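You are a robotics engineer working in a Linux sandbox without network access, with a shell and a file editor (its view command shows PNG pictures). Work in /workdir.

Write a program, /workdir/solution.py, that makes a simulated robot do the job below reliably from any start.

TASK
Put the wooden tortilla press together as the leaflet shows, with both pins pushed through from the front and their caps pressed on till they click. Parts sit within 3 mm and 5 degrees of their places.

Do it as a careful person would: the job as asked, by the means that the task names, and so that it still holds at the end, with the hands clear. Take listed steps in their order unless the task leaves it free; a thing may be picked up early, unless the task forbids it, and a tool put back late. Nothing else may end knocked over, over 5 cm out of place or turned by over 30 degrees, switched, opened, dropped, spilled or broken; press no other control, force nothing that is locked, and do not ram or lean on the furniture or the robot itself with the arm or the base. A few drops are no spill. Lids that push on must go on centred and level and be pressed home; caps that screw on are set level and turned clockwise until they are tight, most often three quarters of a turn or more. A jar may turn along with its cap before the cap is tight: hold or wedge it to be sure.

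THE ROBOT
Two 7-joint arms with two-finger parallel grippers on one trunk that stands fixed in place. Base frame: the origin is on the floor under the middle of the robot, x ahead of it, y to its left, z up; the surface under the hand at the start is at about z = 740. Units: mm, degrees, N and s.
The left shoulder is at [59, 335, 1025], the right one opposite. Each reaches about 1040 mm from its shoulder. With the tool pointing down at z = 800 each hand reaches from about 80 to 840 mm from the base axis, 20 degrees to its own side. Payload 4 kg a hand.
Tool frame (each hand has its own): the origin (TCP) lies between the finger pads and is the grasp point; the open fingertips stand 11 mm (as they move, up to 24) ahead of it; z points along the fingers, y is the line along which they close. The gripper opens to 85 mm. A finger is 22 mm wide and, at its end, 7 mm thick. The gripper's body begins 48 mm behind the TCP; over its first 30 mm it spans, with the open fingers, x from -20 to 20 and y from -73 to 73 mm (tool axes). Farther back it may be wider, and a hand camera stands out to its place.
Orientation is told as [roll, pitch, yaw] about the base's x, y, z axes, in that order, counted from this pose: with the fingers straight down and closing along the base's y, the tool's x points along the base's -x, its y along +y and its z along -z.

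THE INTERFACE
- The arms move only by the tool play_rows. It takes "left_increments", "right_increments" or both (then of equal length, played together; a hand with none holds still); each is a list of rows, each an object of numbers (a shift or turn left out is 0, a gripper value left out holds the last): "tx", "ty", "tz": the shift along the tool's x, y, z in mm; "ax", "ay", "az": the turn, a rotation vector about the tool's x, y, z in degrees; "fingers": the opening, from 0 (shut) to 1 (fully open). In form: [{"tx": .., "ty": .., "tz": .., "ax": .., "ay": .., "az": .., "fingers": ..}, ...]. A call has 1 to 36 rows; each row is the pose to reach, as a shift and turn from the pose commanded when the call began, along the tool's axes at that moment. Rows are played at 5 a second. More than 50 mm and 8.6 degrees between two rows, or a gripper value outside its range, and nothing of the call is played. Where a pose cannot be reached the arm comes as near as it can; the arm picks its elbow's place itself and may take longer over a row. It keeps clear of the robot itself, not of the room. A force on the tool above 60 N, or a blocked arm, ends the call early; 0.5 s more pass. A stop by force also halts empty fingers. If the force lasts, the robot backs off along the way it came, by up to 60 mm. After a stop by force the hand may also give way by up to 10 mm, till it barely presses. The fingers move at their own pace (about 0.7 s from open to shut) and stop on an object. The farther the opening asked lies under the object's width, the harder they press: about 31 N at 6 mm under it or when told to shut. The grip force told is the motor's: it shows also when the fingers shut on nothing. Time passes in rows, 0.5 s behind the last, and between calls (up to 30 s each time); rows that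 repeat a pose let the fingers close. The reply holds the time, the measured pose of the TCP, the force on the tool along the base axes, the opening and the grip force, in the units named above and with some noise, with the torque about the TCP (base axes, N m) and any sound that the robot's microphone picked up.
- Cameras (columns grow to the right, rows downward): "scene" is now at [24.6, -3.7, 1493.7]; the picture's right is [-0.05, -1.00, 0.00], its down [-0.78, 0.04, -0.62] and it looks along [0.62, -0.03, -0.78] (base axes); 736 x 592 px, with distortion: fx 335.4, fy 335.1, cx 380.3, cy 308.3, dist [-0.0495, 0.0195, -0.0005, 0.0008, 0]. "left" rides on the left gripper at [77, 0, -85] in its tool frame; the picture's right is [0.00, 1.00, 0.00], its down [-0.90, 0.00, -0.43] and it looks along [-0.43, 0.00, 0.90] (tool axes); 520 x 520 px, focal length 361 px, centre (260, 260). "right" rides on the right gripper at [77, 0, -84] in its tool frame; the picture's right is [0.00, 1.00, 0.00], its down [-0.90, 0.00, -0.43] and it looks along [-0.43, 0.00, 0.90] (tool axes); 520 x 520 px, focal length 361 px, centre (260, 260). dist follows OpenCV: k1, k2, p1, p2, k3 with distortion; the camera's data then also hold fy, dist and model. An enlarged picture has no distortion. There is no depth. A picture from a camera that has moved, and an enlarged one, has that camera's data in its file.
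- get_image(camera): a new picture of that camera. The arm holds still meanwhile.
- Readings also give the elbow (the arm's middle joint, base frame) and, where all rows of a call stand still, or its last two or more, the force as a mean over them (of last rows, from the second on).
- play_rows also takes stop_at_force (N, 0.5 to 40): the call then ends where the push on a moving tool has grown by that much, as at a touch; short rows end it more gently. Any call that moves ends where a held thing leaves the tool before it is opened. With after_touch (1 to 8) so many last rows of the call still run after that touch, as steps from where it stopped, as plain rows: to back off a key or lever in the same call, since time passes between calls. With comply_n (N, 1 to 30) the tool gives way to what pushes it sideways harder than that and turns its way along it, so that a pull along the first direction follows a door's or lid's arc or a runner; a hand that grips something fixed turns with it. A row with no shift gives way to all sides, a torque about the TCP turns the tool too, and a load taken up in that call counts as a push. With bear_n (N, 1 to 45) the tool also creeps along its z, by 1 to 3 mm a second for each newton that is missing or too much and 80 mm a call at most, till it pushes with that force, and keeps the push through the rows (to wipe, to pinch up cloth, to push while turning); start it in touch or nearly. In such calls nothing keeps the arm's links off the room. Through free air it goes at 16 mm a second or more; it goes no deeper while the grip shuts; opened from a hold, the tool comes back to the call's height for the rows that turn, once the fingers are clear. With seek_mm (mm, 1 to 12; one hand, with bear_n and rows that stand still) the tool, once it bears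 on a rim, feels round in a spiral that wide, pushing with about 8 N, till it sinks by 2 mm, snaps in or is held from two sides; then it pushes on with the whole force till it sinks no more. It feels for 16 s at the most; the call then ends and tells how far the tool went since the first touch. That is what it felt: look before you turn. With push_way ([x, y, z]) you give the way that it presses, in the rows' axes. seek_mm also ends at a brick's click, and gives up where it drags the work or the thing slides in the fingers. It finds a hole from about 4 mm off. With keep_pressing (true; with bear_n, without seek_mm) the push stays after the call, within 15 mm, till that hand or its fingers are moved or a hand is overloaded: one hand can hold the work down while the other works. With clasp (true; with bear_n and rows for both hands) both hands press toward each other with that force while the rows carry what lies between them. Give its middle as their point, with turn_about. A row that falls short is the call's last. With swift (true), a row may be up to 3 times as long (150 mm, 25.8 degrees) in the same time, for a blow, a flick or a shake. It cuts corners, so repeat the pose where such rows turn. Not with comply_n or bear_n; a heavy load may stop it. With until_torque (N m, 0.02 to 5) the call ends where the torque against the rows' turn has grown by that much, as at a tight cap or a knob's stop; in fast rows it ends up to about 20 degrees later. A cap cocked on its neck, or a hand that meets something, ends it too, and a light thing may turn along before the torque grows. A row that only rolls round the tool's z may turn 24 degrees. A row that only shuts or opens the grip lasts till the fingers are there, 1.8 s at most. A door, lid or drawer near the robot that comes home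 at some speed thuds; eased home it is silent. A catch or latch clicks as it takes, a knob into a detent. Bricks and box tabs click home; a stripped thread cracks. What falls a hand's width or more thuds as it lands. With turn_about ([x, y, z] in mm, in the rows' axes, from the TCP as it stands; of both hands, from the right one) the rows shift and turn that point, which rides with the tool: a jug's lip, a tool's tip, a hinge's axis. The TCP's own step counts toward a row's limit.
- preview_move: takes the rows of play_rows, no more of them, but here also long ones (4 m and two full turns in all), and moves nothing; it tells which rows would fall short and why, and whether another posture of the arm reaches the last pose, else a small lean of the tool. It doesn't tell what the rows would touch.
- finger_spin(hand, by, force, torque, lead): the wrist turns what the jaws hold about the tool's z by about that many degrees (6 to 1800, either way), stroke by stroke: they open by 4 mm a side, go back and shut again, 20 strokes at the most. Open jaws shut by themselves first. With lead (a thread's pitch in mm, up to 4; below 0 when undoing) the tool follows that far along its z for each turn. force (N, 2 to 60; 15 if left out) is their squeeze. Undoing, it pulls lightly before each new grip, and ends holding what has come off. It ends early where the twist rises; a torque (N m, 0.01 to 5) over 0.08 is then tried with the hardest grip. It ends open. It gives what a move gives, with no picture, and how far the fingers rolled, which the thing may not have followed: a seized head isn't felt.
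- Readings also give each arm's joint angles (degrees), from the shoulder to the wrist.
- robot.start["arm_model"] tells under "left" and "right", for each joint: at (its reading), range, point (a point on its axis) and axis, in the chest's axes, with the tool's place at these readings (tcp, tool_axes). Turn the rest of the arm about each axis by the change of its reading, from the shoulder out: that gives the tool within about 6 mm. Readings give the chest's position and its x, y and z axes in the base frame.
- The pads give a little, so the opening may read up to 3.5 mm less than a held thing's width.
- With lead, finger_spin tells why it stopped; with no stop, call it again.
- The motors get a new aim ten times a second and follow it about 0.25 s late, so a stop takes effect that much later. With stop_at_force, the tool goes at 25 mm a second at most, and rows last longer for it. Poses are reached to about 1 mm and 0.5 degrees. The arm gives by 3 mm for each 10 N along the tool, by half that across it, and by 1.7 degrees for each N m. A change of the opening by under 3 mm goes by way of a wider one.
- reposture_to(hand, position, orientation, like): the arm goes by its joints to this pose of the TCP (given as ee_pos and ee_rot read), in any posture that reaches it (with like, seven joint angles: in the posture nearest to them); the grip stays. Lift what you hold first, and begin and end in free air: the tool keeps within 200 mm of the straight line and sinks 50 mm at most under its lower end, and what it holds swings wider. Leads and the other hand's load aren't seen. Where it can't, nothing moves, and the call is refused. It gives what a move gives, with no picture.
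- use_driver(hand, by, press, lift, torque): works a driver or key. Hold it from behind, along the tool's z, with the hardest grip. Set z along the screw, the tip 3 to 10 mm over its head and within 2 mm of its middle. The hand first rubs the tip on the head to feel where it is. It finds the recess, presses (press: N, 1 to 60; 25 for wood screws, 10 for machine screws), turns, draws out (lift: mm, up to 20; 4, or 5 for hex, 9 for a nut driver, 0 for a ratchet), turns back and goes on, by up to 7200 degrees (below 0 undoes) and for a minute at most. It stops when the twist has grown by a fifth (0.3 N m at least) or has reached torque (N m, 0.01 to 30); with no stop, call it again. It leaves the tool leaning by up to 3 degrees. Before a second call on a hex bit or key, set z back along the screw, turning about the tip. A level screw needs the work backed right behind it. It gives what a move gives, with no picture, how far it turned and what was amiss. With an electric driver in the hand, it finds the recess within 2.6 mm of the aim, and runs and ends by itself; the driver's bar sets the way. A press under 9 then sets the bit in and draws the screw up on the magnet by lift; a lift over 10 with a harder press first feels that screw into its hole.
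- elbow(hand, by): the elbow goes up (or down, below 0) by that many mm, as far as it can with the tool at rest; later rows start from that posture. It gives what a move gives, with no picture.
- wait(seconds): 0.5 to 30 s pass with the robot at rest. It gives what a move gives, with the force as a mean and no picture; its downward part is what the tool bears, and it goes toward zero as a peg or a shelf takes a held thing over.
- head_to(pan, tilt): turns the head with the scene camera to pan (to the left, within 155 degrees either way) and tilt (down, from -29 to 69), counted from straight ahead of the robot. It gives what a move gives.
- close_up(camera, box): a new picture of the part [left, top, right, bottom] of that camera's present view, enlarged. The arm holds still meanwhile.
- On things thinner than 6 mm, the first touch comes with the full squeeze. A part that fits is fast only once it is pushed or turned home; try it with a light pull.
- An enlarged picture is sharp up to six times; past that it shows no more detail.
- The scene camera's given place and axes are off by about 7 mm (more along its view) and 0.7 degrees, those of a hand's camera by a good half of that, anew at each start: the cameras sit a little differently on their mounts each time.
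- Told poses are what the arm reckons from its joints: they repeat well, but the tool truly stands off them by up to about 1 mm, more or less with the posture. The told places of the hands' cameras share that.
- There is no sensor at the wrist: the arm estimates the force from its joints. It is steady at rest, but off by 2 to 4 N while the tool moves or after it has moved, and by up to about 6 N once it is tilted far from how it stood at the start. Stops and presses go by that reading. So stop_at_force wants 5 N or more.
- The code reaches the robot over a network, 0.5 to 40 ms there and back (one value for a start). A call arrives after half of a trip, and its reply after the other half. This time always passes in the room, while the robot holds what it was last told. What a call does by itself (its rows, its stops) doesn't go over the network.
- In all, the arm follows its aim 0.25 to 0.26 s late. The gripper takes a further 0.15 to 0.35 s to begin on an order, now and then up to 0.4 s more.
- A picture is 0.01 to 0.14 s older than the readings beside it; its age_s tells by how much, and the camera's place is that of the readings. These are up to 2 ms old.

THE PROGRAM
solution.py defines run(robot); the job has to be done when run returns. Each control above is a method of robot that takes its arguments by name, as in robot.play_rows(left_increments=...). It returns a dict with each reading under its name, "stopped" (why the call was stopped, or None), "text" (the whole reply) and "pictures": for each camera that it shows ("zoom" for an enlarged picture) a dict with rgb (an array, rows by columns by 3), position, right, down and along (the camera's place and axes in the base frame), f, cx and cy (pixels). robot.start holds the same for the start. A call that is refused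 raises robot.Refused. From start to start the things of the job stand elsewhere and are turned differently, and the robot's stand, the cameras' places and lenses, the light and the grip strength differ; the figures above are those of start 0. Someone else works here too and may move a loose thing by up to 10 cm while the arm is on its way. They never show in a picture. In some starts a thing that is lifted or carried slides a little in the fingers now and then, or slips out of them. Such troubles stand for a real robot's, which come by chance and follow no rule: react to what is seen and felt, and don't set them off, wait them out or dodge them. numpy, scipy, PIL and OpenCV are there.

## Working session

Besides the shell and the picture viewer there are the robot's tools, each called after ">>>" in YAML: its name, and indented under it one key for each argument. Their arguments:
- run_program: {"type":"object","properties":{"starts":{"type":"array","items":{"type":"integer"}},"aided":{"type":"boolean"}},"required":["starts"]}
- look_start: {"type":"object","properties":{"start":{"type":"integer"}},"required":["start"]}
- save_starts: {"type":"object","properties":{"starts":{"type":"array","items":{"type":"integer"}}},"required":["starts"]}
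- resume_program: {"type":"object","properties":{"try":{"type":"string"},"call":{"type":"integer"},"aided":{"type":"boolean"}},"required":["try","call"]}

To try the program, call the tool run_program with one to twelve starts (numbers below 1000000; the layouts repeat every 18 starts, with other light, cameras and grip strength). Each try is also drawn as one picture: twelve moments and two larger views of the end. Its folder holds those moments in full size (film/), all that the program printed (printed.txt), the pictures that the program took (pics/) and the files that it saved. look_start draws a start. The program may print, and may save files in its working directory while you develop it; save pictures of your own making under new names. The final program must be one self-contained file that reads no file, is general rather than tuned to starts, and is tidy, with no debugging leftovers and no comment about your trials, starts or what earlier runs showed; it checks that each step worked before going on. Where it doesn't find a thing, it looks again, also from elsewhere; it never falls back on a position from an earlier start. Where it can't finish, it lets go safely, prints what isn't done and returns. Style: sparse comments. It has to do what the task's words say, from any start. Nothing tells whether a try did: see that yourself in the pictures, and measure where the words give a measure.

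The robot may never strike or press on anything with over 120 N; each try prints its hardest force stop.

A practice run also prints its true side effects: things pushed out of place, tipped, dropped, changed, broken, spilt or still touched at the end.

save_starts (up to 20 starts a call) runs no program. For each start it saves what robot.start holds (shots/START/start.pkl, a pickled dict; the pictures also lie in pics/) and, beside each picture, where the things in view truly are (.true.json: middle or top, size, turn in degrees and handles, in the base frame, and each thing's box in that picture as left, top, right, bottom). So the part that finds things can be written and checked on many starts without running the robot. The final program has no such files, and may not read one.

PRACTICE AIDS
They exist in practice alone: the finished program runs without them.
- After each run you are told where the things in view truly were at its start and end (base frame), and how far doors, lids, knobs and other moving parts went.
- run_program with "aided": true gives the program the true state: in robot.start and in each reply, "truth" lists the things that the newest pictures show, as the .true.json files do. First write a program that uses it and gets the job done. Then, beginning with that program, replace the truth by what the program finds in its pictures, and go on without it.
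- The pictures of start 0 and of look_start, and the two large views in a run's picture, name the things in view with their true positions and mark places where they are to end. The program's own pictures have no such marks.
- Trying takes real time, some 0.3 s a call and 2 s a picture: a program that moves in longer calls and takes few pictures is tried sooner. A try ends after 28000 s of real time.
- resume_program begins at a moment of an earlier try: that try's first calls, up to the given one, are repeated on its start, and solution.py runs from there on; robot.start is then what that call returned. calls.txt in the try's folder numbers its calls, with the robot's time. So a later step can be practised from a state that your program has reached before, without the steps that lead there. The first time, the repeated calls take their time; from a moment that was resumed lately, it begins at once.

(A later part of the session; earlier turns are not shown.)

```bash
cd /workdir/dev; wc -l *.py; cat build.py
```

```text
   192 a_geo.py
   135 b_parts.py
    15 build.py
   111 c_search.py
   170 c_vis.py
    33 col.py
   103 d_kin.py
   180 e_hand.py
   332 f_bench.py
    15 fake.py
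   364 g_plan.py
    35 gset.py
   588 h_job.py
    19 lib.py
    57 lib0.py
    25 meas1.py
    63 meas2.py
    28 meas3.py
    16 pv.py
    11 sh.py
    22 st.py
    30 t_edge.py
    32 t_fall.py
    22 t_kin.py
    26 t_plan.py
    32 t_search.py
    37 t_slide.py
    20 t_survey.py
    12 t_trim.py
    18 tools.py
    54 x_bot.py
    20 x_collect.py
    21 x_exp.py
    36 x_extra.py
    84 x_log.py
  2958 total
import sys,glob,base64,builtins,symtable
final='final' in sys.argv
parts=['a_geo','b_parts','c_vis','c_search','d_kin','e_hand','f_bench','g_plan','h_job']+([] if final else ['x_log'])
s=''.join(open(f'/workdir/dev/{p}.py').read() for p in parts)
if final: s=''.join(l for l in s.splitlines(True) if not l.rstrip().endswith('#DEV'))
if 'resume' in sys.argv:
    f,=glob.glob(f'/workdir/runs/{sys.argv[2]}*/state/{sys.argv[3]}.z'); s+=f"RESUME = {base64.b64encode(open(f,'rb').read())!r}\n"
if 'extra' in sys.argv: s+=open('/workdir/dev/x_extra.py').read()
top=symtable.symtable(s,'solution.py','exec'); names={x.get_name() for x in top.get_symbols() if x.is_assigned() or x.is_imported()}|set(dir(builtins))
def walk(t):
    for x in t.get_symbols():
        if x.is_global() and x.is_referenced() and x.get_name() not in names: print('UNDEFINED',x.get_name(),'in',t.get_name())
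    for c in t.get_children(): walk(c)
walk(top)
open('/workdir/solution.py','w').write(s); print(len(s.splitlines()),'lines')
```

```bash
cd /workdir/dev; cat a_geo.py b_parts.py
```

```text
"""Assembles the wooden tortilla press: blocks, posts, lid, pin, cap, lever, pin, cap."""
import copy
import functools
import itertools
import re
from collections import Counter, namedtuple

import cv2
import numpy as np
from scipy.spatial import ConvexHull
from scipy.spatial.distance import cdist
from scipy.spatial.transform import Rotation

HANDS = ("left", "right")
X, Y, Z = np.eye(3)


# ---------------------------------------------------------------- rigid motions

def shift(x=0.0, y=0.0, z=0.0):
    T = np.eye(4)
    T[:3, 3] = x, y, z
    return T


def turn(axis, degrees=1.0):
    T = np.eye(4)
    T[:3, :3] = cv2.Rodrigues(np.radians(np.multiply(axis, degrees)))[0]
    return T


def nudge(v):
    return shift(*v[:3]) @ turn(v[3:])


def about(point, motion):
    return shift(*point) @ motion @ shift(*-np.asarray(point))


def inv(T):
    out = np.eye(4)
    out[:3, :3] = T[:3, :3].T
    out[:3, 3] = -T[:3, :3].T @ T[:3, 3]
    return out


def carry(T, points):
    return np.asarray(points, float) @ T[:3, :3].T + T[:3, 3]


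def step_between(A, B):
    """Shift (mm) and rotation vector (degrees) from A to B, in A's axes."""
    D = inv(A) @ B
    return np.r_[D[:3, 3], np.degrees(Rotation.from_matrix(D[:3, :3]).as_rotvec())]


def apart(A, B):
    v = step_between(A, B)
    return np.linalg.norm(v[:3]), np.linalg.norm(v[3:])


def tween(poses, mm, degrees=6.0):
    """Poses on straight lines from the first of these through the others, without the first."""
    out = []
    for A, B in itertools.pairwise(poses):
        v = step_between(A, B)
        count = int(max(np.linalg.norm(v[:3]) / mm, np.linalg.norm(v[3:]) / degrees)) + 1
        out += [A @ nudge(v * (i + 1) / count) for i in range(count)]
    return out


def heading(v):
    return np.degrees(np.arctan2(v[1], v[0]))


def unit(v):
    return v / np.maximum(np.linalg.norm(v, axis=-1, keepdims=True), 1e-12)


DOWN = turn(Y, 180)


# ---------------------------------------------------------------- shapes

class Solid:
    """A convex body with its faces and edges."""

    def __init__(self, points):
        self.points = np.asarray(points, float)
        hull = ConvexHull(self.points)
        self.planes = hull.equations[np.unique(hull.equations.round(4), axis=0, return_index=True)[1]]
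        ends, normals = [], []
        for a, (corners, around) in enumerate(zip(hull.simplices, hull.neighbors)):
            for k, b in enumerate(around):
                na, nb = hull.equations[a, :3], hull.equations[b, :3]
                if a < b and na @ nb < 0.9999:
                    ends.append(self.points[np.delete(corners, k)])
                    normals.append((na, nb))
        self.ends, self.normals = np.array(ends), np.array(normals)
        self.sharp = (self.normals[:, 0] * self.normals[:, 1]).sum(1) < 0.5
        self.middle = (self.points.min(0) + self.points.max(0)) / 2
        self.radius = np.linalg.norm(self.points - self.middle, axis=1).max()

    def gap(self, points):
        return (points @ self.planes[:, :3].T + self.planes[:, 3]).max(-1)

    def hides(self, points, eye, margin):
        start = points @ self.planes[:, :3].T + self.planes[:, 3] - margin
        rate = (eye - points) @ self.planes[:, :3].T
        t = -start / np.where(np.abs(rate) < 1e-9, 1e-9, rate)
        enter = np.where(rate < 0, t, 0).max(1)
        leave = np.where(rate >= 0, t, 1).min(1)
        return np.maximum(enter, 0) < leave


def along(ends, spacing):
    """Evenly spread points on segments, and the segment of each."""
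    span = ends[:, 1] - ends[:, 0]
    count = np.maximum(1, np.round(np.linalg.norm(span, axis=1) / spacing)).astype(int)
    which = np.repeat(np.arange(len(ends)), count)
    t = (np.arange(len(which)) - np.repeat(np.cumsum(count) - count, count) + 0.5) / count[which]
    return ends[which, 0] + span[which] * t[:, None], which


def thinned(points, spacing):
    return points[np.unique((points / spacing).round(), axis=0, return_index=True)[1]]


class Shape:
    """A union of convex bodies; rims are outlines of holes, each with its face's normal."""

    def __init__(self, solids, rims=()):
        self.solids = [s if isinstance(s, Solid) else Solid(s) for s in solids]
        self.corners = np.vstack([s.points for s in self.solids])
        ends = [s.ends for s in self.solids]
        normals = [s.normals for s in self.solids]
        sharp = [s.sharp for s in self.solids]
        for loop, normal in rims:
            ends.append(np.stack([loop, np.roll(loop, 1, 0)], 1))
            normals.append(np.tile(normal, (len(loop), 2, 1)))
            sharp.append(np.ones(len(loop), bool))
        self.ends, self.normals, self.sharp = np.vstack(ends), np.vstack(normals), np.hstack(sharp)
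        self.low, self.high = self.corners.min(0), self.corners.max(0)
        self.middle = (self.low + self.high) / 2
        self.radius = np.linalg.norm(self.corners - self.middle, axis=1).max()
        wire = np.vstack([self.corners, along(np.vstack([s.ends for s in self.solids]), 4.0)[0]])
        self.wire = np.vstack([thinned(wire, 2.5), *(s.middle for s in self.solids)])
        self.sketch = thinned(wire, 14)

    def gap(self, points):
        return np.min([s.gap(points) for s in self.solids], 0)


def clearance(a, A, b, B, enough=15.0):
    """The gap between two shapes at these poses, as far as it is under `enough`."""
    D = inv(B) @ A
    if np.linalg.norm(carry(D, a.middle) - b.middle) > a.radius + b.radius + enough:
        return enough
    for one, other, T in ((a, b, D), (b, a, inv(D))):
        points = carry(T, one.wire)
        points = points[((points > other.low - enough) & (points < other.high + enough)).all(1)]
        if len(points):
            enough = min(enough, other.gap(points).min())
    return enough


def box(x, y, z):
    return np.array(list(itertools.product(x, y, z)), float)


def circle(radius, start=0, stop=360, count=24):
    a = np.radians(np.linspace(start, stop, count, endpoint=stop - start < 360))
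    return radius * np.c_[np.cos(a), np.sin(a)]


def slab(profile, *sides):
    """An (x, z) profile at each of these y."""
    return np.array([(x, y, z) for x, z in profile for y in sides], float)


def lathe(profile):
    """An (x, radius) profile spun about x."""
    return np.array([(x, y, z) for x, r in profile for y, z in circle(r)], float)


def rod(radius, *heights):
    return np.array([(x, y, z) for x, y in circle(radius, count=12) for z in heights])


def bore(half, radius):
    return [(slab(circle(radius), side * half), side * Y) for side in (-1, 1)]



# ---------------------------------------------------------------- the robot's own shape

def fingertip(width):
    return 11 + 13 * np.sqrt(1 - (min(width, 85) / 85.5) ** 2)


@functools.cache
def gripper(width):
    """Pads, their links and the palm in the tool's axes, at an opening in whole mm."""
    tip, w = fingertip(width), width / 2
    pad = box((-11, 11), (w, w + 7), (tip - 38, tip))
    back = np.vstack([box((-8, 8), (w + 6, w + 8), (tip - 17,)), box((-8, 8), (w + 6, w + 20), (tip - 44,))])
    inner = np.vstack([box((-20, 20), (w + 1, w + 15), (tip - 39,)), box((-20, 20), (7, 20), (-77,))])
    outer = np.vstack([box((-14, 14), (w + 8, w + 31), (tip - 45,)), box((-14, 14), (30, 68 + w / 8), (-58, -90))])
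    fingers = [part * (1, side, 1) for part in (pad, back, inner, outer) for side in (-1, 1)]
    return Shape(fingers + [np.vstack([box((-12, 12), (-20, 20), (-48,)), box((-20, 20), (-20, 20), (-55, -78))])])


def hand_balls(width, load=None):
    """Balls (x, y, z, radius) that roughly fill the hand and trace a (shape, pose) load."""
    w = width / 2
    paired = [(0, w + 4, fingertip(width) - 10, 13), (0, w + 12, -18, 23), (0, 46 + w / 4, -58, 32), (58, 24, -155, 33)]
    single = [(0, 0, -80, 42), (0, 0, -120, 44), (76, 0, -97, 28), (-44, 0, -95, 28)]
    wrist = [(0, 0, z, 50) for z in range(-160, -320, -50)]
    held = [(*point, 3) for point in carry(load[1], load[0].sketch)] if load else []
    return np.array(paired + [(x, -y, z, r) for x, y, z, r in paired] + single + wrist + held, float)


OPEN_PADS = Shape([box((10.95, 11), (side * 44.2, side * 49.35), (-26, 8.05)) for side in (-1, 1)])
WRIST = Shape([rod(39, -62, -142), rod(47, -142, -310), box((40, 97), (-16, 16), (-116, -78)),
               box((0, 86), (-47, 47), (-172, -138)), box((-58, -38), (-15, 15), (-118, -72))])
UPPER_ARM, FOREARM = Shape([rod(58, -55, 475)]), Shape([rod(52, -50, 364)])
TRUNK = Shape([box((-100, 140), (-420, 420), (800, 895)), box((-100, 110), (-90, 90), (895, 1560))])


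# ---------------------------------------------------------------- the things of the job, in mm

TABLE = 740.0
MORTISE_X, MORTISE_Y = 114.3, 30.0
SAME = np.eye(4)


class Grip:
    """The tool's pose in a part's axes; `lead` is the first of the grips that come at the part the same way."""

    def __init__(self, pose, width, cost=0.0, lead=None):
        self.pose, self.width, self.cost, self.lead = pose, width, cost, lead or self


def grips(axis, width, spots, angles=range(0, 360, 15)):
    """Grips that close along an axis of a part, from many angles, at each (point, depth, cost) spot."""
    out = []
    for angle, side in itertools.product(angles, (0, 180)):
        way, lead = turn(axis, angle) @ turn(Z, heading(axis) - 90) @ DOWN @ turn(Z, side), None
        for point, depth, cost in spots:
            out.append(Grip(shift(*point) @ way @ shift(0, 0, depth - fingertip(width)), width, cost, lead))
            lead = out[-1].lead
    return out


class Kind:
    """A sort of thing: how it looks, can lie and can be held; `key` marks the end to watch while it is fitted."""

    def __init__(self, name, shape, paints, alike=(), lyings=(SAME,), grips=(), key=None, marks=()):
        self.name, self.shape, self.lyings, self.grips, self.key = name, shape, lyings, grips, key
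        self.pieces = list(zip(shape.solids, paints.split())) + list(marks)
        self.alike = [SAME, *alike]
        self.round = len(alike) > 1


def upright(name, foot, holds):
    body = slab([*circle(14.9, 0, 180, 13), (-14.9, 1.5 - foot), (14.9, 1.5 - foot)], -8.9, 8.9)
    shape = Shape([np.vstack([body, box((-13.5, 13.5), (-7.5, 7.5), (-foot,))])], bore(8.9, 5.75))
    return Kind(name, shape, "dark", [turn(Z, 180)], [SAME, turn(Y, 90), turn(X, 90)], holds,
                box((-15, 15), (-9, 9), (2 - foot,)))


def round_spots(*xs):
    return [((x, 0, 0), depth, cost + 0.1 * i) for i, x in enumerate(xs) for depth, cost in ((8, 0), (5.5, 0.1), (3, 0.6))]


# Bored parts have their origin in the bore, which runs along y; pins and caps point along x.
MORTISES = [(box((-15.5, 15.5), (-9.5, 9.5), (0,))[[0, 1, 3, 2]] + centre, Z)
            for centre in box((-MORTISE_X, MORTISE_X), (-MORTISE_Y, MORTISE_Y), (0,))]
BASE = Kind("base", Shape([box((-145, 145), (-79.9, 79.9), (-30, 0))], MORTISES), "wood", [turn(Z, 180)])
BLOCK = upright("hinge block", 34.3,
                grips(Y, 18, [((0, 0, 0), 9, 0), ((0, 0, 0), 5.5, 0.1), ((0, 0, 0), 2, 0.4), ((0, 0, -12), 5, 0.4)])
                + grips(X, 30, [((0, 0, 0), 9.5, 0.9), ((0, 0, -14), 6, 0.5), ((0, 0, -14), -1.5, 0.9)]))
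POST = upright("lever post", 88.3,
               grips(Y, 18, [((0, 0, -8), 11, 0), ((0, 0, -8), 6, 0.1), ((0, 0, -16), 2, 0.4)])
               + grips(X, 30, [((0, 0, -10), 11, 0.3), ((0, 0, -16), 5, 0.4), ((0, 0, -16), -1.5, 0.8)]))
LID = Kind("lid", Shape([box((40, 212), (-79.9, 79.9), (-12, 12)),
                         slab([*circle(12, 90, 270, 13), (40, -12), (40, 12)], -20, 20),
                         slab([(50, 12), (65, 40.5), (185, 40.5), (200, 12)], -16, 16)], bore(20, 5.5)),
           "wood wood dark", key=box((0,), (-20, 20), (12,)),
           grips=grips(Y, 32, [((120, 0, 28), 13, 0), ((120, 0, 28), 8, 0.1), ((120, 0, 30), 6, 0.5)], range(-60, 61, 10)))
LEVER = Kind("lever", Shape([slab([*circle(12.9, 90, 270, 13), (183, -12.9), (183, 12.9)], -19.8, 19.8),
                             lathe([(183, 9.7), (250, 12.5), (266, 11.5), (272, 7)])], bore(19.8, 5.5)),
             "wood wood", [turn(X, 180)], [SAME, turn(X, 90)],
             grips(Y, 40, [((110, 0, 0), 10, 0), ((110, 0, 0), 6, 0.1), ((110, 0, 0), 3, 0.5)])
             + [Grip(turn(X, roll) @ grip.pose, grip.width, grip.cost)
                for grip in grips(Y, 21, [((202, 0, 0), 4.5, 9)], (-15, 0, 15)) for roll in (60, 120, 240, 300)],
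             box((0,), (-20, 20), (-13, 13)))
ROLLS = [turn(X, angle) for angle in range(15, 360, 15)]
PIN = Kind("pin", Shape([lathe([(-22, 9), (-20, 11), (-2, 11), (0, 9)]), lathe([(0, 5), (89, 5), (92, 3)])]),
           "pale pale", ROLLS, [turn(Y, 3.8), turn(Y, -90)],
           grips(Y, 22, round_spots(-14, -16.5, -19), range(-75, 76, 15)), lathe([(89, 5)])[::4])
CAP = Kind("cap", Shape([lathe([(0, 11), (18, 11), (21, 7.8)])], [(lathe([(0, 6.5)]), -X)]),
           "red", ROLLS, [SAME, turn(Y, 90), turn(Y, -90)],
           grips(Y, 22, [*round_spots(13.5, 16), ((6, 0, 0), 1, 1.2)], range(-75, 76, 15)), lathe([(-13, 5.5)])[::4])
SHALLOW_GRIPS = grips(Y, 22, [((11, 0, 0), 0.2, 0)], [0])
CRADLES = {PIN: [shift(-35, 85, 21), shift(-35, 30, 21)], CAP: [shift(-10.5, -30.5, 21), shift(-10.5, -85.5, 21)]}
REST = Kind("pin rest", Shape([box((-62.5, 62.5), (-110, 110), (0, 10))]), "pale",
            marks=[(Solid(carry(T, CAP.shape.corners)), "red") for T in CRADLES[CAP]])
LEAFLET = Kind("leaflet", Shape([slab([(-96.5, 0), (0, 265), (96.5, 0)], -210, 210)]), "any", [turn(Z, 180)])

# Where the parts go, in the leaflet's order and the base's axes: the front is -y. `way` leads out of the seat,
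# and the part is gauged at the point of it that has the number `hover`.
Seat = namedtuple("Seat", "name kind pose way hover")
HINGE, PIVOT = shift(-MORTISE_X, 0, 12.2), shift(MORTISE_X, 0, 66.2)
CAP_DEPTH = 78.5


def pinning(name, joint):
    pin = joint @ shift(0, -39, 0) @ turn(Z, 90)
    return [Seat(name + " pin", PIN, pin, ((0, -102, 0), (0, -104, 25)), 0),
            Seat(name + " cap", CAP, pin @ shift(CAP_DEPTH), ((0, 22, 0), (0, 26, 25)), 0)]


SEATS = [*(Seat(f"{side} {kind.name}", kind, shift(0, y, 0) @ joint, ((0, 0, 31),), 0)
           for kind, joint in ((BLOCK, HINGE), (POST, PIVOT)) for side, y in (("back", MORTISE_Y), ("front", -MORTISE_Y))),
         Seat("lid", LID, HINGE, ((-7, 0, 2), (-7, 0, 33), (-12, 0, 86)), 1), *pinning("hinge", HINGE),
         Seat("lever", LEVER, PIVOT @ turn(Z, 180), ((0, 0, 34),), 0), *pinning("lever", PIVOT)]
```

```bash
cd /workdir/dev; cat c_vis.py c_search.py
```

```text
# ---------------------------------------------------------------- fitting shapes to pictures

class View:
    """A picture; `told` is the camera's given pose, `screens` are the robot's parts that may hide things."""

    def __init__(self, picture, camera):
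        axes = np.array([picture[k] for k in ("right", "down", "along")], float).T
        self.told = shift(*picture["position"])
        self.told[:3, :3] = Rotation.from_matrix(axes).as_matrix()
        self.camera, self.pose, self.screens = camera, self.told @ camera.mount, []
        self.focal = np.array([picture["f"], picture.get("fy") or picture["f"]], float)
        self.centre = np.array([picture["cx"], picture["cy"]], float) - 0.5
        self.dist = picture.get("dist")
        self.rgb = np.asarray(picture["rgb"])[..., :3]
        self.size = np.array(self.rgb.shape[1::-1])
        self.smooth = cv2.GaussianBlur(self.rgb.astype(np.float32), (0, 0), 0.7)

    def project(self, points, pose=None):
        pose = self.pose if pose is None else pose
        p = (points - pose[:3, 3]) @ pose[:3, :3]
        uv = p[..., :2] / np.maximum(p[..., 2:], 5.0)
        if self.dist is not None:
            r2 = np.minimum((uv * uv).sum(-1, keepdims=True), 2.5)
            uv = uv * (1 + self.dist[0] * r2 + self.dist[1] * r2 * r2)
        return uv * self.focal + self.centre

    def rays(self, pixels):
        raw = uv = (np.asarray(pixels, float) - self.centre) / self.focal
        if self.dist is not None:
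            for _ in range(5):
                r2 = np.minimum((uv * uv).sum(-1, keepdims=True), 2.5)
                uv = raw / (1 + self.dist[0] * r2 + self.dist[1] * r2 * r2)
        return np.concatenate([uv, np.ones_like(uv[..., :1])], -1) @ self.pose[:3, :3].T

    def at_height(self, pixels, z):
        ray, eye = self.rays(pixels), self.pose[:3, 3]
        return eye + ray * ((z - eye[2]) / np.minimum(ray[..., 2:], -1e-3))

    def inside(self, pixels, border=0):
        return ((pixels >= border) & (pixels <= self.size - 1 - border)).all(-1)

    def pixels_per_mm(self, points):
        return self.focal[0] / np.maximum((points - self.pose[:3, 3]) @ self.pose[:3, 2], 20.0)


def hidden(points, eye, bodies, margin):
    out = np.zeros(len(points), bool)
    for shape, T in bodies:
        p, e = carry(inv(T), points), carry(inv(T), eye)
        way = unit(p - e)
        for solid in shape.solids:
            near = np.linalg.norm(np.cross(solid.middle - e, way), axis=1) < solid.radius + margin + 1
            near &= ~out
            if near.any():
                out[near] = solid.hides(p[near], e, margin)
    return out


def outline(view, shape, T, others=()):
    """Points of the shape's visible edges and their directions, in the shape's axes."""
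    eye = carry(inv(T), view.pose[:3, 3])
    facing = (shape.normals * unit(eye - shape.ends.mean(1))[:, None]).sum(2)
    rim = (facing.max(1) > 0) & (facing.min(1) <= 0)
    ends = shape.ends[rim | (shape.sharp & (facing.min(1) > 0.12))]
    scale = view.pixels_per_mm(carry(T, shape.middle))
    points, which = along(ends, np.clip(7.0 / scale, shape.radius / 70, 6.0))
    ways = unit(ends[:, 1] - ends[:, 0])[which]
    world = carry(T, points)
    keep = view.inside(view.project(world), 4) & ((world - view.pose[:3, 3]) @ view.pose[:3, 2] > 15)
    keep &= np.linalg.norm(np.cross(ways, unit(eye - points)), axis=1) > 0.25
    points, ways, world = points[keep], ways[keep], world[keep]
    keep = ~hidden(world, view.pose[:3, 3], [(shape, T), *others], -0.25)
    keep &= ~hidden(world, view.pose[:3, 3], view.screens, 1.5)
    return points[keep], ways[keep]


def tones(colours):
    """Brightness and two colour ratios, all logarithmic; shadows hardly show in the ratios."""
    return np.log(colours + 12) @ np.float32([[0.2, 1, 1.5], [0.2, 0, -1.5], [0.2, -1, 0]])


def profiles(view, T, points, ways, reach):
    """The picture's colours across the outline, from -reach to reach pixels."""
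    pixels = view.project(carry(T, points))
    tangent = unit(view.project(carry(T, points + 0.1 * ways)) - pixels)
    normal = tangent[:, ::-1] * (1, -1)
    offsets = np.arange(-reach, reach + 1)
    colours = 0
    for side in (-2.4, -1.2, 0, 1.2, 2.4):
        at = ((pixels + side * tangent)[:, None] + offsets[:, None] * normal[:, None]).astype(np.float32)
        colours = colours + cv2.remap(view.smooth, at, None, cv2.INTER_LINEAR, borderMode=cv2.BORDER_REPLICATE) / 5
    return pixels, normal, colours


def edge_matches(view, T, points, ways, reach_mm):
    """The picture's edge nearest to each outline point: chosen by its contrast in tone, placed at its steepest."""
    scale = view.pixels_per_mm(carry(T, points))
    reach = np.maximum(reach_mm * scale, 2.0)
    most = int(min(np.ceil(reach.max()), 70))
    pixels, normal, colours = profiles(view, T, points, ways, most + 3)
    power, steep = (np.linalg.norm(p[:, 2:] - p[:, :-2], axis=2) for p in (tones(colours), colours))
    offsets, mid = np.arange(-most, most + 1), power[:, 2:-2]
    peak = (mid >= power[:, 1:-3]) & (mid > power[:, 3:-1]) & (np.abs(offsets) <= reach[:, None])
    score = peak * np.minimum(mid, 0.3) * np.exp(-(offsets / reach[:, None]) ** 2)
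    n, k = np.arange(len(points)), score.argmax(1)
    weight = np.clip((mid[n, k] - 0.025) / 0.1, 0, 1) * (score[n, k] > 0)
    k += 1 + np.argmax([steep[n, k + i] for i in (1, 2, 3)], 0)
    a, b, c = steep[n, k - 1], steep[n, k], steep[n, k + 1]
    offset = k - 2 - most + np.clip(0.5 * (a - c) / np.minimum(a - 2 * b + c, -1e-6), -0.5, 0.5)
    return pixels + offset[:, None] * normal, normal, weight, scale


class Fit:
    """Moves shapes till their edges lie on those of the pictures.

    `layout(x)` gives, for each view, its camera pose and the (shape, pose) pairs to match;
    `spread` is how far each number of x is expected to lie from zero.
    """

    def __init__(self, views, layout, spread, others, reach):
        self.views, self.layout, self.others = views, layout, others
        self.spread = np.asarray(spread, float)
        self.x, self.doubt = np.zeros(len(spread)), self.spread.copy()
        for within in (*np.geomspace(reach, 0.8, int(3 + 2 * np.log(reach))), 0.7):
            self.improve(within)
        self.grade()

    def match(self, reach):
        matches = []
        for i, (view, (pose, bodies)) in enumerate(zip(self.views, self.layout(self.x))):
            view.pose = pose
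            for j, (shape, T) in enumerate(bodies):
                points, ways = outline(view, shape, T, self.others + bodies[:j] + bodies[j + 1:])
                if len(points):
                    matches.append((i, j, points, *edge_matches(view, T, points, ways, reach)))
        return matches

    def misses(self, x, matches):
        scene = self.layout(x)
        return np.hstack([((self.views[i].project(carry(scene[i][1][j][1], points), scene[i][0]) - found)
                           * normal).sum(1) / scale for i, j, points, found, normal, _, scale in matches])

    def improve(self, reach):
        matches = self.match(reach)
        if not matches:
            return
        sure = np.hstack([m[5] for m in matches])
        pixel = 1 / np.hstack([m[6] for m in matches])
        miss = self.misses(self.x, matches)
        free = self.spread > 0
        x, trust = self.x[free], self.spread[free] ** -2
        slope = np.stack([self.misses(self.x + 0.01 * e, matches) - miss for e in np.eye(len(free))[free]], 1) * 100
        step = np.zeros(len(x))
        for soft in (0.6, 0.4, 0.3, 0.25):
            weight = sure / (1 + ((miss + slope @ step) / np.maximum(soft * reach, 0.5 * pixel)) ** 2) ** 2
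            weight /= 1 + 4 * pixel ** 2
            normal = slope.T @ (slope * weight[:, None]) + np.diag(trust)
            step = -np.linalg.solve(normal, slope.T @ (weight * miss) + x * trust)
        self.x[free] += step
        self.doubt[free] = np.sqrt(np.diag(np.linalg.inv(normal)))

    def grade(self):
        """Per view and body, the number of outline points and how many of them lie on an edge."""
        self.count, self.hits = np.zeros((2, len(self.views), len(self.layout(self.x)[0][1])))
        for m in self.match(1.2):
            on = np.abs(self.misses(self.x, [m])) < np.maximum(0.6, 1.0 / m[6])
            self.count[m[:2]], self.hits[m[:2]] = len(on), (on * np.minimum(1, 2 * m[5])).sum()
        self.quality = self.hits.sum() / max(self.count.sum(), 20)
        self.share = self.hits.sum(0) / np.maximum(self.count.sum(0), 15)


# ---------------------------------------------------------------- searching pictures by colour

# Log ratios red/green and green/blue, counted from those of the table.
PAINTS = {"table": (0, 0), "grey": (0.26, 0.17), "pale": (0.40, 0.41), "wood": (0.61, 0.52),
          "dark": (0.60, 0.31), "red": (1.05, 0.25)}
# How much a pixel of each of those colours speaks for a surface of this paint.
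EVIDENCE = {"table": (1, -1, -1, -1, -1, -1), "any": (-1, 1, 1, 1, 1, 1), "pale": (-1, -0.4, 1, -0.8, -0.8, -1),
            "wood": (-1, -0.8, -0.4, 1, 0.2, 0), "dark": (-1, -0.5, -0.5, -0.2, 1, 0), "red": (-1, -1, -1, -0.8, 0, 1)}


def chroma(view):
    r, g, b = cv2.split(np.log(cv2.GaussianBlur(view.rgb.astype(np.float32), (0, 0), 0.8) + 4))
    return cv2.merge([r - g, g - b])


def table_colour(view):
    """The colour of the table, taken from the bluest part of the work area."""
    pixels = view.project(box(np.arange(300, 850, 6), np.arange(-500, 500, 6), (TABLE,)))
    u, v = pixels[view.inside(pixels)].astype(int).T
    colours = chroma(view)[v, u]
    warmth = colours.sum(1)
    return np.median(colours[warmth < np.percentile(warmth, 10) + 0.12], axis=0)


def silhouette(view, bodies, grow=0.0):
    """The pixels that (solid, pose) pairs cover, grown by so many mm."""
    mask = np.zeros(view.rgb.shape[:2], np.uint8)
    for solid, T in bodies:
        points = carry(T, solid.points)
        if ((points - view.pose[:3, 3]) @ view.pose[:3, 2]).max() > 10:
            hull = cv2.convexHull(np.clip(view.project(points), -3000, 3000).round().astype(np.int32))
            cv2.fillConvexPoly(mask, hull, 1)
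            if grow:
                cv2.polylines(mask, [hull], True, 1, int(np.clip(2 * grow * view.pixels_per_mm(points).min(), 1, 99)))
    return mask > 0


def solids_of(bodies):
    return [(solid, T) for shape, T in bodies for solid in shape.solids]


def paint_maps(view, white):
    """For each paint, how sure each pixel is to show it, from -1 to 1."""
    colours = chroma(view) - white
    distance = np.stack([((colours - np.float32(paint)) ** 2).sum(2) for paint in PAINTS.values()])
    likely = np.exp((distance.min(0) - distance) / 0.012)
    maps = dict(zip(EVIDENCE, np.tensordot(list(EVIDENCE.values()), likely / likely.sum(0), 1).astype(np.float32)))
    light = tones(view.smooth)[..., 0] / 0.6
    dim = np.clip((np.percentile(light, 70) - light - 0.65) / 0.3, -0.6, 1)
    maps["dark"] += dim * likely[3] / likely.sum(0)
    return maps


def stencils(pieces, T, eye, centre, step, half):
    """Per paint, weights for what the (solid, paint) pieces cover on the level of centre; and for a ring round it."""
    label = np.zeros((2 * half + 1, 2 * half + 1), np.uint8)
    names = list(dict.fromkeys(paint for _, paint in pieces))
    for solid, paint in pieces:
        rays = carry(T, solid.points) - eye
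        flat = eye + rays * ((centre[2] - eye[2]) / np.minimum(rays[:, 2:], -1.0)) - centre
        hull = cv2.convexHull(np.clip(16 * (flat[:, :2] / step + half), -9999, 9999).astype(np.int32))
        cv2.fillConvexPoly(label, hull, names.index(paint) + 1, shift=4)
    ring = (cv2.dilate(label, np.ones((7, 7))) > 0) & (label == 0)
    masks = {paint: np.float32(label == i + 1) for i, paint in enumerate(names)}
    total = sum(np.sqrt(mask.sum()) for mask in masks.values())
    inside = {paint: mask / (np.sqrt(mask.sum() + 1) * total) for paint, mask in masks.items()}
    return inside, np.float32(ring / ring.sum())


def search(view, maps, kind, lying, floor, middle, reach, allowed):
    """Scored poses where the colours look like the kind lying that way on that floor."""
    eye, shape = view.pose[:3, 3], kind.shape
    corners = carry(lying, shape.corners - shape.middle)
    z, height = floor - corners[:, 2].min(), np.ptp(corners[:, 2])
    length = np.linalg.norm(corners[:, :2], axis=1).max()
    step = max(1.5, shape.radius / 25)
    slant = (np.linalg.norm(middle[:2] - eye[:2]) + reach / 2) / max(eye[2] - z - height / 2, 50)
    half = int((length + 0.6 * height * min(slant, 2.5)) / step) + 5
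    count = int(reach / step)
    x, y = np.meshgrid(*(c + step * np.arange(-count - half, count + half + 1) for c in middle[:2]))
    grid = np.dstack([x, y, np.full_like(x, z)])
    pixels = view.project(grid).astype(np.float32)
    blur = max(0.3, 0.4 * step * view.pixels_per_mm(grid[half + count, half + count]))
    flat = {paint: cv2.remap(cv2.GaussianBlur(maps[paint], (0, 0), min(blur, 8)), pixels, None, cv2.INTER_LINEAR)
            for paint in {paint for _, paint in kind.pieces}}
    grid = grid[half:-half, half:-half]
    near = cv2.blur(np.max(list(flat.values()), 0), (5, 5))[half:-half, half:-half]
    promising = (near > -0.05) & allowed(grid) & (cv2.dilate(near, np.ones((half, half))) > 0.35)
    tile = int(np.clip(10 * step * (eye[2] - z) / height, 40, 300) / step)
    period = min([360] + [abs(heading(R[:3, 0])) for R in (lying @ S @ inv(lying) for S in kind.alike[1:])
                          if R[2, 2] > 0.99])
    found = []
    for i, j in itertools.product(range(0, len(grid), tile), repeat=2):
        rows, columns = np.nonzero(promising[i:i + tile, j:j + tile])
        if not len(rows):
            continue
        top, bottom, left, right = i + rows.min(), i + rows.max() + 1, j + columns.min(), j + columns.max() + 1
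        cells = grid[top:bottom, left:right]
        centre = cells.mean((0, 1))
        patches = {paint: m[top:bottom + 2 * half, left:right + 2 * half] for paint, m in flat.items()}
        for yaw in np.arange(0, period - 1, np.clip(np.degrees(1.8 * step / length), 4, 15)):
            local = turn(Z, yaw) @ lying @ shift(*-shape.middle)
            inside, ring = stencils(kind.pieces, shift(*centre) @ local, eye, centre, step, half)
            score = sum(cv2.matchTemplate(patches[paint], weights, cv2.TM_CCORR) for paint, weights in inside.items())
            score -= cv2.matchTemplate(np.maximum(patches[kind.pieces[0][1]], 0), ring, cv2.TM_CCORR)
            score *= promising[top:bottom, left:right]
            peaks = (score > 0.1) & (score == cv2.dilate(score, np.ones((9, 9))))
            found += [(s, shift(*p) @ local) for s, p in zip(score[peaks], cells[peaks])]
    return found
```

```bash
cd /workdir/dev; cat d_kin.py e_hand.py
```

```text
# ---------------------------------------------------------------- arm postures

def spin(axes, angles):
    """Rotation matrices for arrays of unit axes and angles in radians."""
    return Rotation.from_rotvec(axes * angles[:, None]).as_matrix()


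class Arm:
    """Kinematics of one arm: a shoulder, an elbow and a wrist of three joints."""

    def __init__(self, model, chest, side):
        self.side = side
        self.at = np.array(model["at"], float)
        self.range = np.array(model["range"], float)
        self.points = carry(chest, model["point"])
        self.axes = unit(np.array(model["axis"], float) @ chest[:3, :3].T)
        tool = shift(*model["tcp"])
        tool[:3, :3] = Rotation.from_matrix(np.array(model["tool_axes"], float).T).as_matrix()
        self.tool = chest @ tool
        (straight,), (points,), (axes,) = self.forward(np.zeros((1, 7)))
        self.signs = np.sign([axes[i, 1 if i % 2 else 2] for i in range(7)])
        self.straight = straight[:3, :3]
        self.shoulder = points[1]
        self.upper, self.fore = points[3, 2] - points[1, 2], points[5, 2] - points[3, 2]
        self.hand = straight[2, 3] - points[5, 2]

    def forward(self, q):
        """Tool poses, joint points and joint axes for rows of joint angles."""
        R, p = np.tile(np.eye(3), (len(q), 1, 1)), np.zeros((len(q), 3))
        points, axes = np.zeros((2, len(q), 7, 3))
        for i in range(7):
            points[:, i], axes[:, i] = R @ self.points[i] + p, R @ self.axes[i]
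            R = R @ spin(self.axes[i], np.radians(q[:, i] - self.at[i]))
            p = points[:, i] - R @ self.points[i]
        T = np.tile(np.eye(4), (len(q), 1, 1))
        T[:, :3, :3], T[:, :3, 3] = R @ self.tool[:3, :3], R @ self.tool[:3, 3] + p
        return T, points, axes

    def tool_at(self, q):
        return self.forward(q[None])[0][0]

    def settle(self, q, goal, rounds=3):
        """The nearest postures that reach the goal, and how far each misses it."""
        for left in range(rounds, -1, -1):
            T, points, axes = self.forward(q)
            twist = Rotation.from_matrix(goal[:3, :3] @ T[:, :3, :3].transpose(0, 2, 1)).as_rotvec()
            miss = np.c_[goal[:3, 3] - T[:, :3, 3], 300 * twist]
            if not left:
                return q, np.linalg.norm(miss, axis=1)
            J = np.concatenate([np.cross(axes, T[:, None, :3, 3] - points), 300 * axes], 2)
            gain = np.linalg.solve(J.transpose(0, 2, 1) @ J + 100 * np.eye(6), miss[..., None])
            q = q + np.degrees(J @ gain)[..., 0]

    def follow(self, q, poses):
        """Postures along a chain of poses, or None where a joint comes to its end."""
        chain = []
        for T in poses:
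            (q,), (miss,) = self.settle(q[None], T, 2)
            if miss > 4 or self.room(q).min() < 2:
                return None
            chain.append(q)
        return np.array(chain)

    def room(self, q):
        return np.minimum(q - self.range[:, 0], self.range[:, 1] - q)

    def postures(self, goal):
        """Postures that about reach the goal, with the elbow at various places."""
        wrist = goal[:3, 3] - self.hand * goal[:3, 2]
        span = np.linalg.norm(wrist - self.shoulder)
        if not abs(self.upper - self.fore) + 20 < span < self.upper + self.fore - 2:
            return np.zeros((0, 7))
        way = (wrist - self.shoulder) / span
        out = (span ** 2 + self.upper ** 2 - self.fore ** 2) / (2 * span)
        up = unit(Z - way * way[2])
        swing = np.radians(np.arange(-96, 97, 12.0))[:, None]
        elbow = out * way + np.sqrt(self.upper ** 2 - out ** 2) * (np.cos(swing) * up + np.sin(swing) * np.cross(way, up))
        a, R = np.zeros((len(swing), 7)), np.eye(3)[None]
        for i, link in ((0, elbow), (2, span * way - elbow), (4, goal[None, :3, 2])):
            v = (R.transpose(0, 2, 1) @ unit(link)[..., None])[..., 0]
            a[:, i], a[:, i + 1] = np.arctan2(v[:, 1], v[:, 0]), np.arccos(np.clip(v[:, 2], -1, 1))
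            R = R @ spin(Z, a[:, i]) @ spin(Y, a[:, i + 1])
        rest = R.transpose(0, 2, 1) @ goal[:3, :3] @ self.straight.T
        a[:, 6] = np.arctan2(rest[:, 1, 0], rest[:, 0, 0])
        for i in (0, 2, 4):
            flipped = a.copy()
            flipped[:, [i, i + 2]] += np.pi
            flipped[:, i + 1] *= -1
            a = np.vstack([a, flipped])
        q = (np.degrees(a) * self.signs + 180) % 360 - 180
        return q[(self.room(q).min(1) > 3) & (q[:, 5] > 8)]

    def strain(self, q):
        """How awkward postures are: joints near their ends, singular, or an elbow low or inward."""
        elbow = self.forward(q)[1][:, 3]
        cost = (np.clip(1 - self.room(q) / (30, 25, 30, 14, 30, 16, 30), 0, 1) ** 2).sum(1) * 3
        cost += 2 * np.clip(1 - np.abs(q[:, 5]) / 30, 0, 1) ** 2 + 2 * np.clip(1 - q[:, 3] / 30, 0, 1) ** 2
        cost += (np.maximum(0, 1330 - elbow[:, 2]) / 250) ** 2
        cost += (np.maximum(0, 300 - self.side * elbow[:, 1]) / 150) ** 2
        cost += (np.maximum(0, self.side * elbow[:, 1] - 560) / 200) ** 2
        return cost + 0.6 * (q[:, 1] < 0) + 0.3 * (np.abs(q[:, [2, 4]]) / 120).sum(1)



# ---------------------------------------------------------------- moving and looking

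SCATTER = np.array([0.7, 0.7, 0.7, 0.15, 0.15, 0.15])


class Trouble(Exception):
    """A step did not work out; it can be tried again."""


class Refusal(Trouble):
    """The robot would not make a move."""


class Link:
    """The robot's controls and its latest readings."""

    def __init__(self, robot):
        self.robot, self.readings, self.clicks = robot, robot.start, 0

    def call(self, control, **arguments):
        try:
            reply = getattr(self.robot, control)(**arguments)
        except self.robot.Refused as refusal:
            raise Refusal(f"{control} was refused: {refusal}") from None
        if "left_ee_pos" in reply:
            self.readings = reply
        self.clicks += bool(re.search(r"heard:.*(snap|click)", reply["text"]))
        return reply


class Camera:
    """One of the cameras, with what has been measured of its mount and its colours."""

    def __init__(self, link, name, hand=None):
        self.link, self.name, self.hand = link, name, hand
        self.mount = np.eye(4)
        self.first = View(link.robot.start["pictures"][name], self)
        self.white = table_colour(self.first)
        self.seat = self.first.told if hand is None else inv(hand.pose) @ self.first.told

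    @property
    def pose(self):
        return (SAME if self.hand is None else self.hand.pose) @ self.seat @ self.mount

    def shoot(self, points=None):
        """A picture, enlarged to show just these points if that gains much."""
        size = self.first.size
        if points is not None:
            pixels = np.clip(self.first.project(points, self.pose), 0, size)
            share = max(((np.ptp(pixels, axis=0) + 16) / size).max(), 0.17)
            if share < 0.7:
                corner = np.clip((pixels.min(0) + pixels.max(0) - share * size) / 2, 0, size - share * size)
                frame = [int(value) for value in (*corner, *(corner + share * size))]
                return View(self.link.call("close_up", camera=self.name, box=frame)["pictures"]["zoom"], self)
        return View(self.link.call("get_image", camera=self.name)["pictures"][self.name], self)


class Hand:
    """One arm with its gripper and camera."""

    def __init__(self, link, name, side):
        self.link, self.name = link, name
        chest = shift(*link.readings["chest position"])
        self.arm = Arm(link.readings["arm_model"][name], chest, side)
        self.camera = Camera(link, name, self)
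        self.load, self.grip, self.hold = None, None, None
        self.escape, self.aim, self.hub = [], self.pose, None

    @property
    def pose(self):
        T = shift(*self.link.readings[self.name + "_ee_pos"])
        T[:3, :3] = Rotation.from_euler("xyz", self.link.readings[self.name + "_ee_rot"], degrees=True).as_matrix()
        return T @ DOWN

    @property
    def joints(self):
        return np.array(self.link.readings[self.name + "_joint angles"], float)

    @property
    def width(self):
        return float(np.clip(self.link.readings[self.name + "_width"], 0, 85))

    @property
    def force(self):
        return np.array(self.link.readings[self.name + "_ft_force"], float)

    def bodies(self):
        """The gripper, then the rest of the arm."""
        points = self.arm.forward(self.joints[None])[1][0]
        out = [(gripper(round(self.width)), self.pose), (WRIST, self.pose)]
        for shape, start, end in ((UPPER_ARM, points[1], points[3]), (FOREARM, points[3], points[5])):
            way = unit(end - start)
            out.append((shape, shift(*start) @ turn(unit(np.cross(Z, way)), np.degrees(np.arccos(way[2])))))
        return out

    def balls(self, postures, width=None, load=None):
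        """Centres (per posture) and radii of balls that fill the arm and a (shape, pose) load."""
        T, points, _ = self.arm.forward(postures)
        local = hand_balls(self.width if width is None else width, load)
        t = np.linspace(0.2, 1, 5)[:, None]
        links = [points[:, [i]] * (1 - t) + points[:, [j]] * t for i, j in ((5, 3), (3, 1))]
        centres = np.concatenate([local[:, :3] @ T[:, :3, :3].transpose(0, 2, 1) + T[:, None, :3, 3], *links], 1)
        return centres, np.r_[local[:, 3], np.full(10, 58)]

    def burden(self):
        return self.load and (self.load.kind.shape, self.load.local)

    def command(self, control, **arguments):
        """Runs a control and notices if the load is lost meanwhile."""
        reply = self.link.call(control, **arguments)
        if self.load and ("left the tool" in (reply["stopped"] or "") or self.width < self.grip.width - 5):
            thing, self.load = self.load, None
            thing.lose()
            raise Trouble(f"the {thing.kind.name} slipped out of the fingers")
        return reply

    def move(self, *goals, pace=30.0, touch=None):
        """Goes straight through the tool poses, `pace` mm a row; tells whether it was stopped by a touch."""
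        poses = tween([self.pose, *goals], pace)
        poses.append(poses[-1])
        for i in range(0, len(poses), 36):
            # Rows count from the last aim; only a miss beyond the arm's usual scatter is made up for.
            start = self.pose @ nudge(np.clip(step_between(self.pose, self.aim), -SCATTER, SCATTER))
            rows = [dict(zip(("tx", "ty", "tz", "ax", "ay", "az"), map(float, step_between(start, T))))
                    for T in poses[i:i + 36]]
            reply = self.command("play_rows", **{self.name + "_increments": rows},
                                 **({"stop_at_force": touch} if touch else {}))
            self.aim = self.pose if reply["stopped"] else poses[i:i + 36][-1]
            if reply["stopped"] and touch:
                return True
            if reply["stopped"] or "out of reach" in reply["text"]:
                raise Trouble(f"the {self.name} hand did not get there: {reply['stopped'] or 'out of reach'}")
        return False

    def feel_down(self):
        """Presses the load straight down and spirals till it sinks into a hole."""
        reply = self.command("play_rows", **{self.name + "_increments": [{"tz": 0.0}] * 3}, bear_n=14, seek_mm=4,
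                             push_way=(-self.pose[2, :3]).tolist())
        LOG.note('   feel', reply['text'][:400].replace(chr(10), ' | '))  #DEV
        self.aim = self.pose

    def swing(self, posture, tool=None):
        """Goes to a posture by its joints; a swing that is refused is halved, and a short one is done in rows."""
        goal = self.arm.tool_at(posture) if tool is None else tool
        angles = Rotation.from_matrix((goal @ DOWN)[:3, :3]).as_euler("xyz", degrees=True)
        try:
            reply = self.command("reposture_to", hand=self.name, position=goal[:3, 3].tolist(),
                                 orientation=angles.tolist(), like=posture.tolist())
        except Refusal:
            LOG.note('   refused swing', self.name, self.joints, posture)  #DEV
            path = np.linspace(self.joints, posture, 9)
            if np.abs(posture - self.joints).max() > 50:
                self.swing(path[4])
                self.swing(posture, goal)
            else:
                self.move(*self.arm.forward(path[1:-1])[0], goal)
            return
        self.aim = goal
        if reply["stopped"]:
            raise Trouble(f"the {self.name} arm was stopped: {reply['stopped']}")

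    def open_to(self, width):
        if self.load or abs(self.width - width) > 3:
            self.link.call("play_rows", **{self.name + "_increments": [{"fingers": min(width / 85, 1.0)}] * 2})
        self.load = None

    def shut_on(self, thing, grip):
        self.link.call("play_rows", **{self.name + "_increments": [{"fingers": 0.0}] * 3})
        if abs(self.width - grip.width) > 3.5:
            self.open_to(max(self.width, grip.width) + 14)
            raise Trouble(f"the fingers missed the {thing.kind.name}")
        self.grip = grip

    def seize(self, thing, grip):
        """Grips a thing; `hold` is how it lies in the fingers as long as it has not slid."""
        self.shut_on(thing, grip)
        thing.parent, thing.local = self, inv(grip.pose)
        self.load, self.hold = thing, thing.local
```

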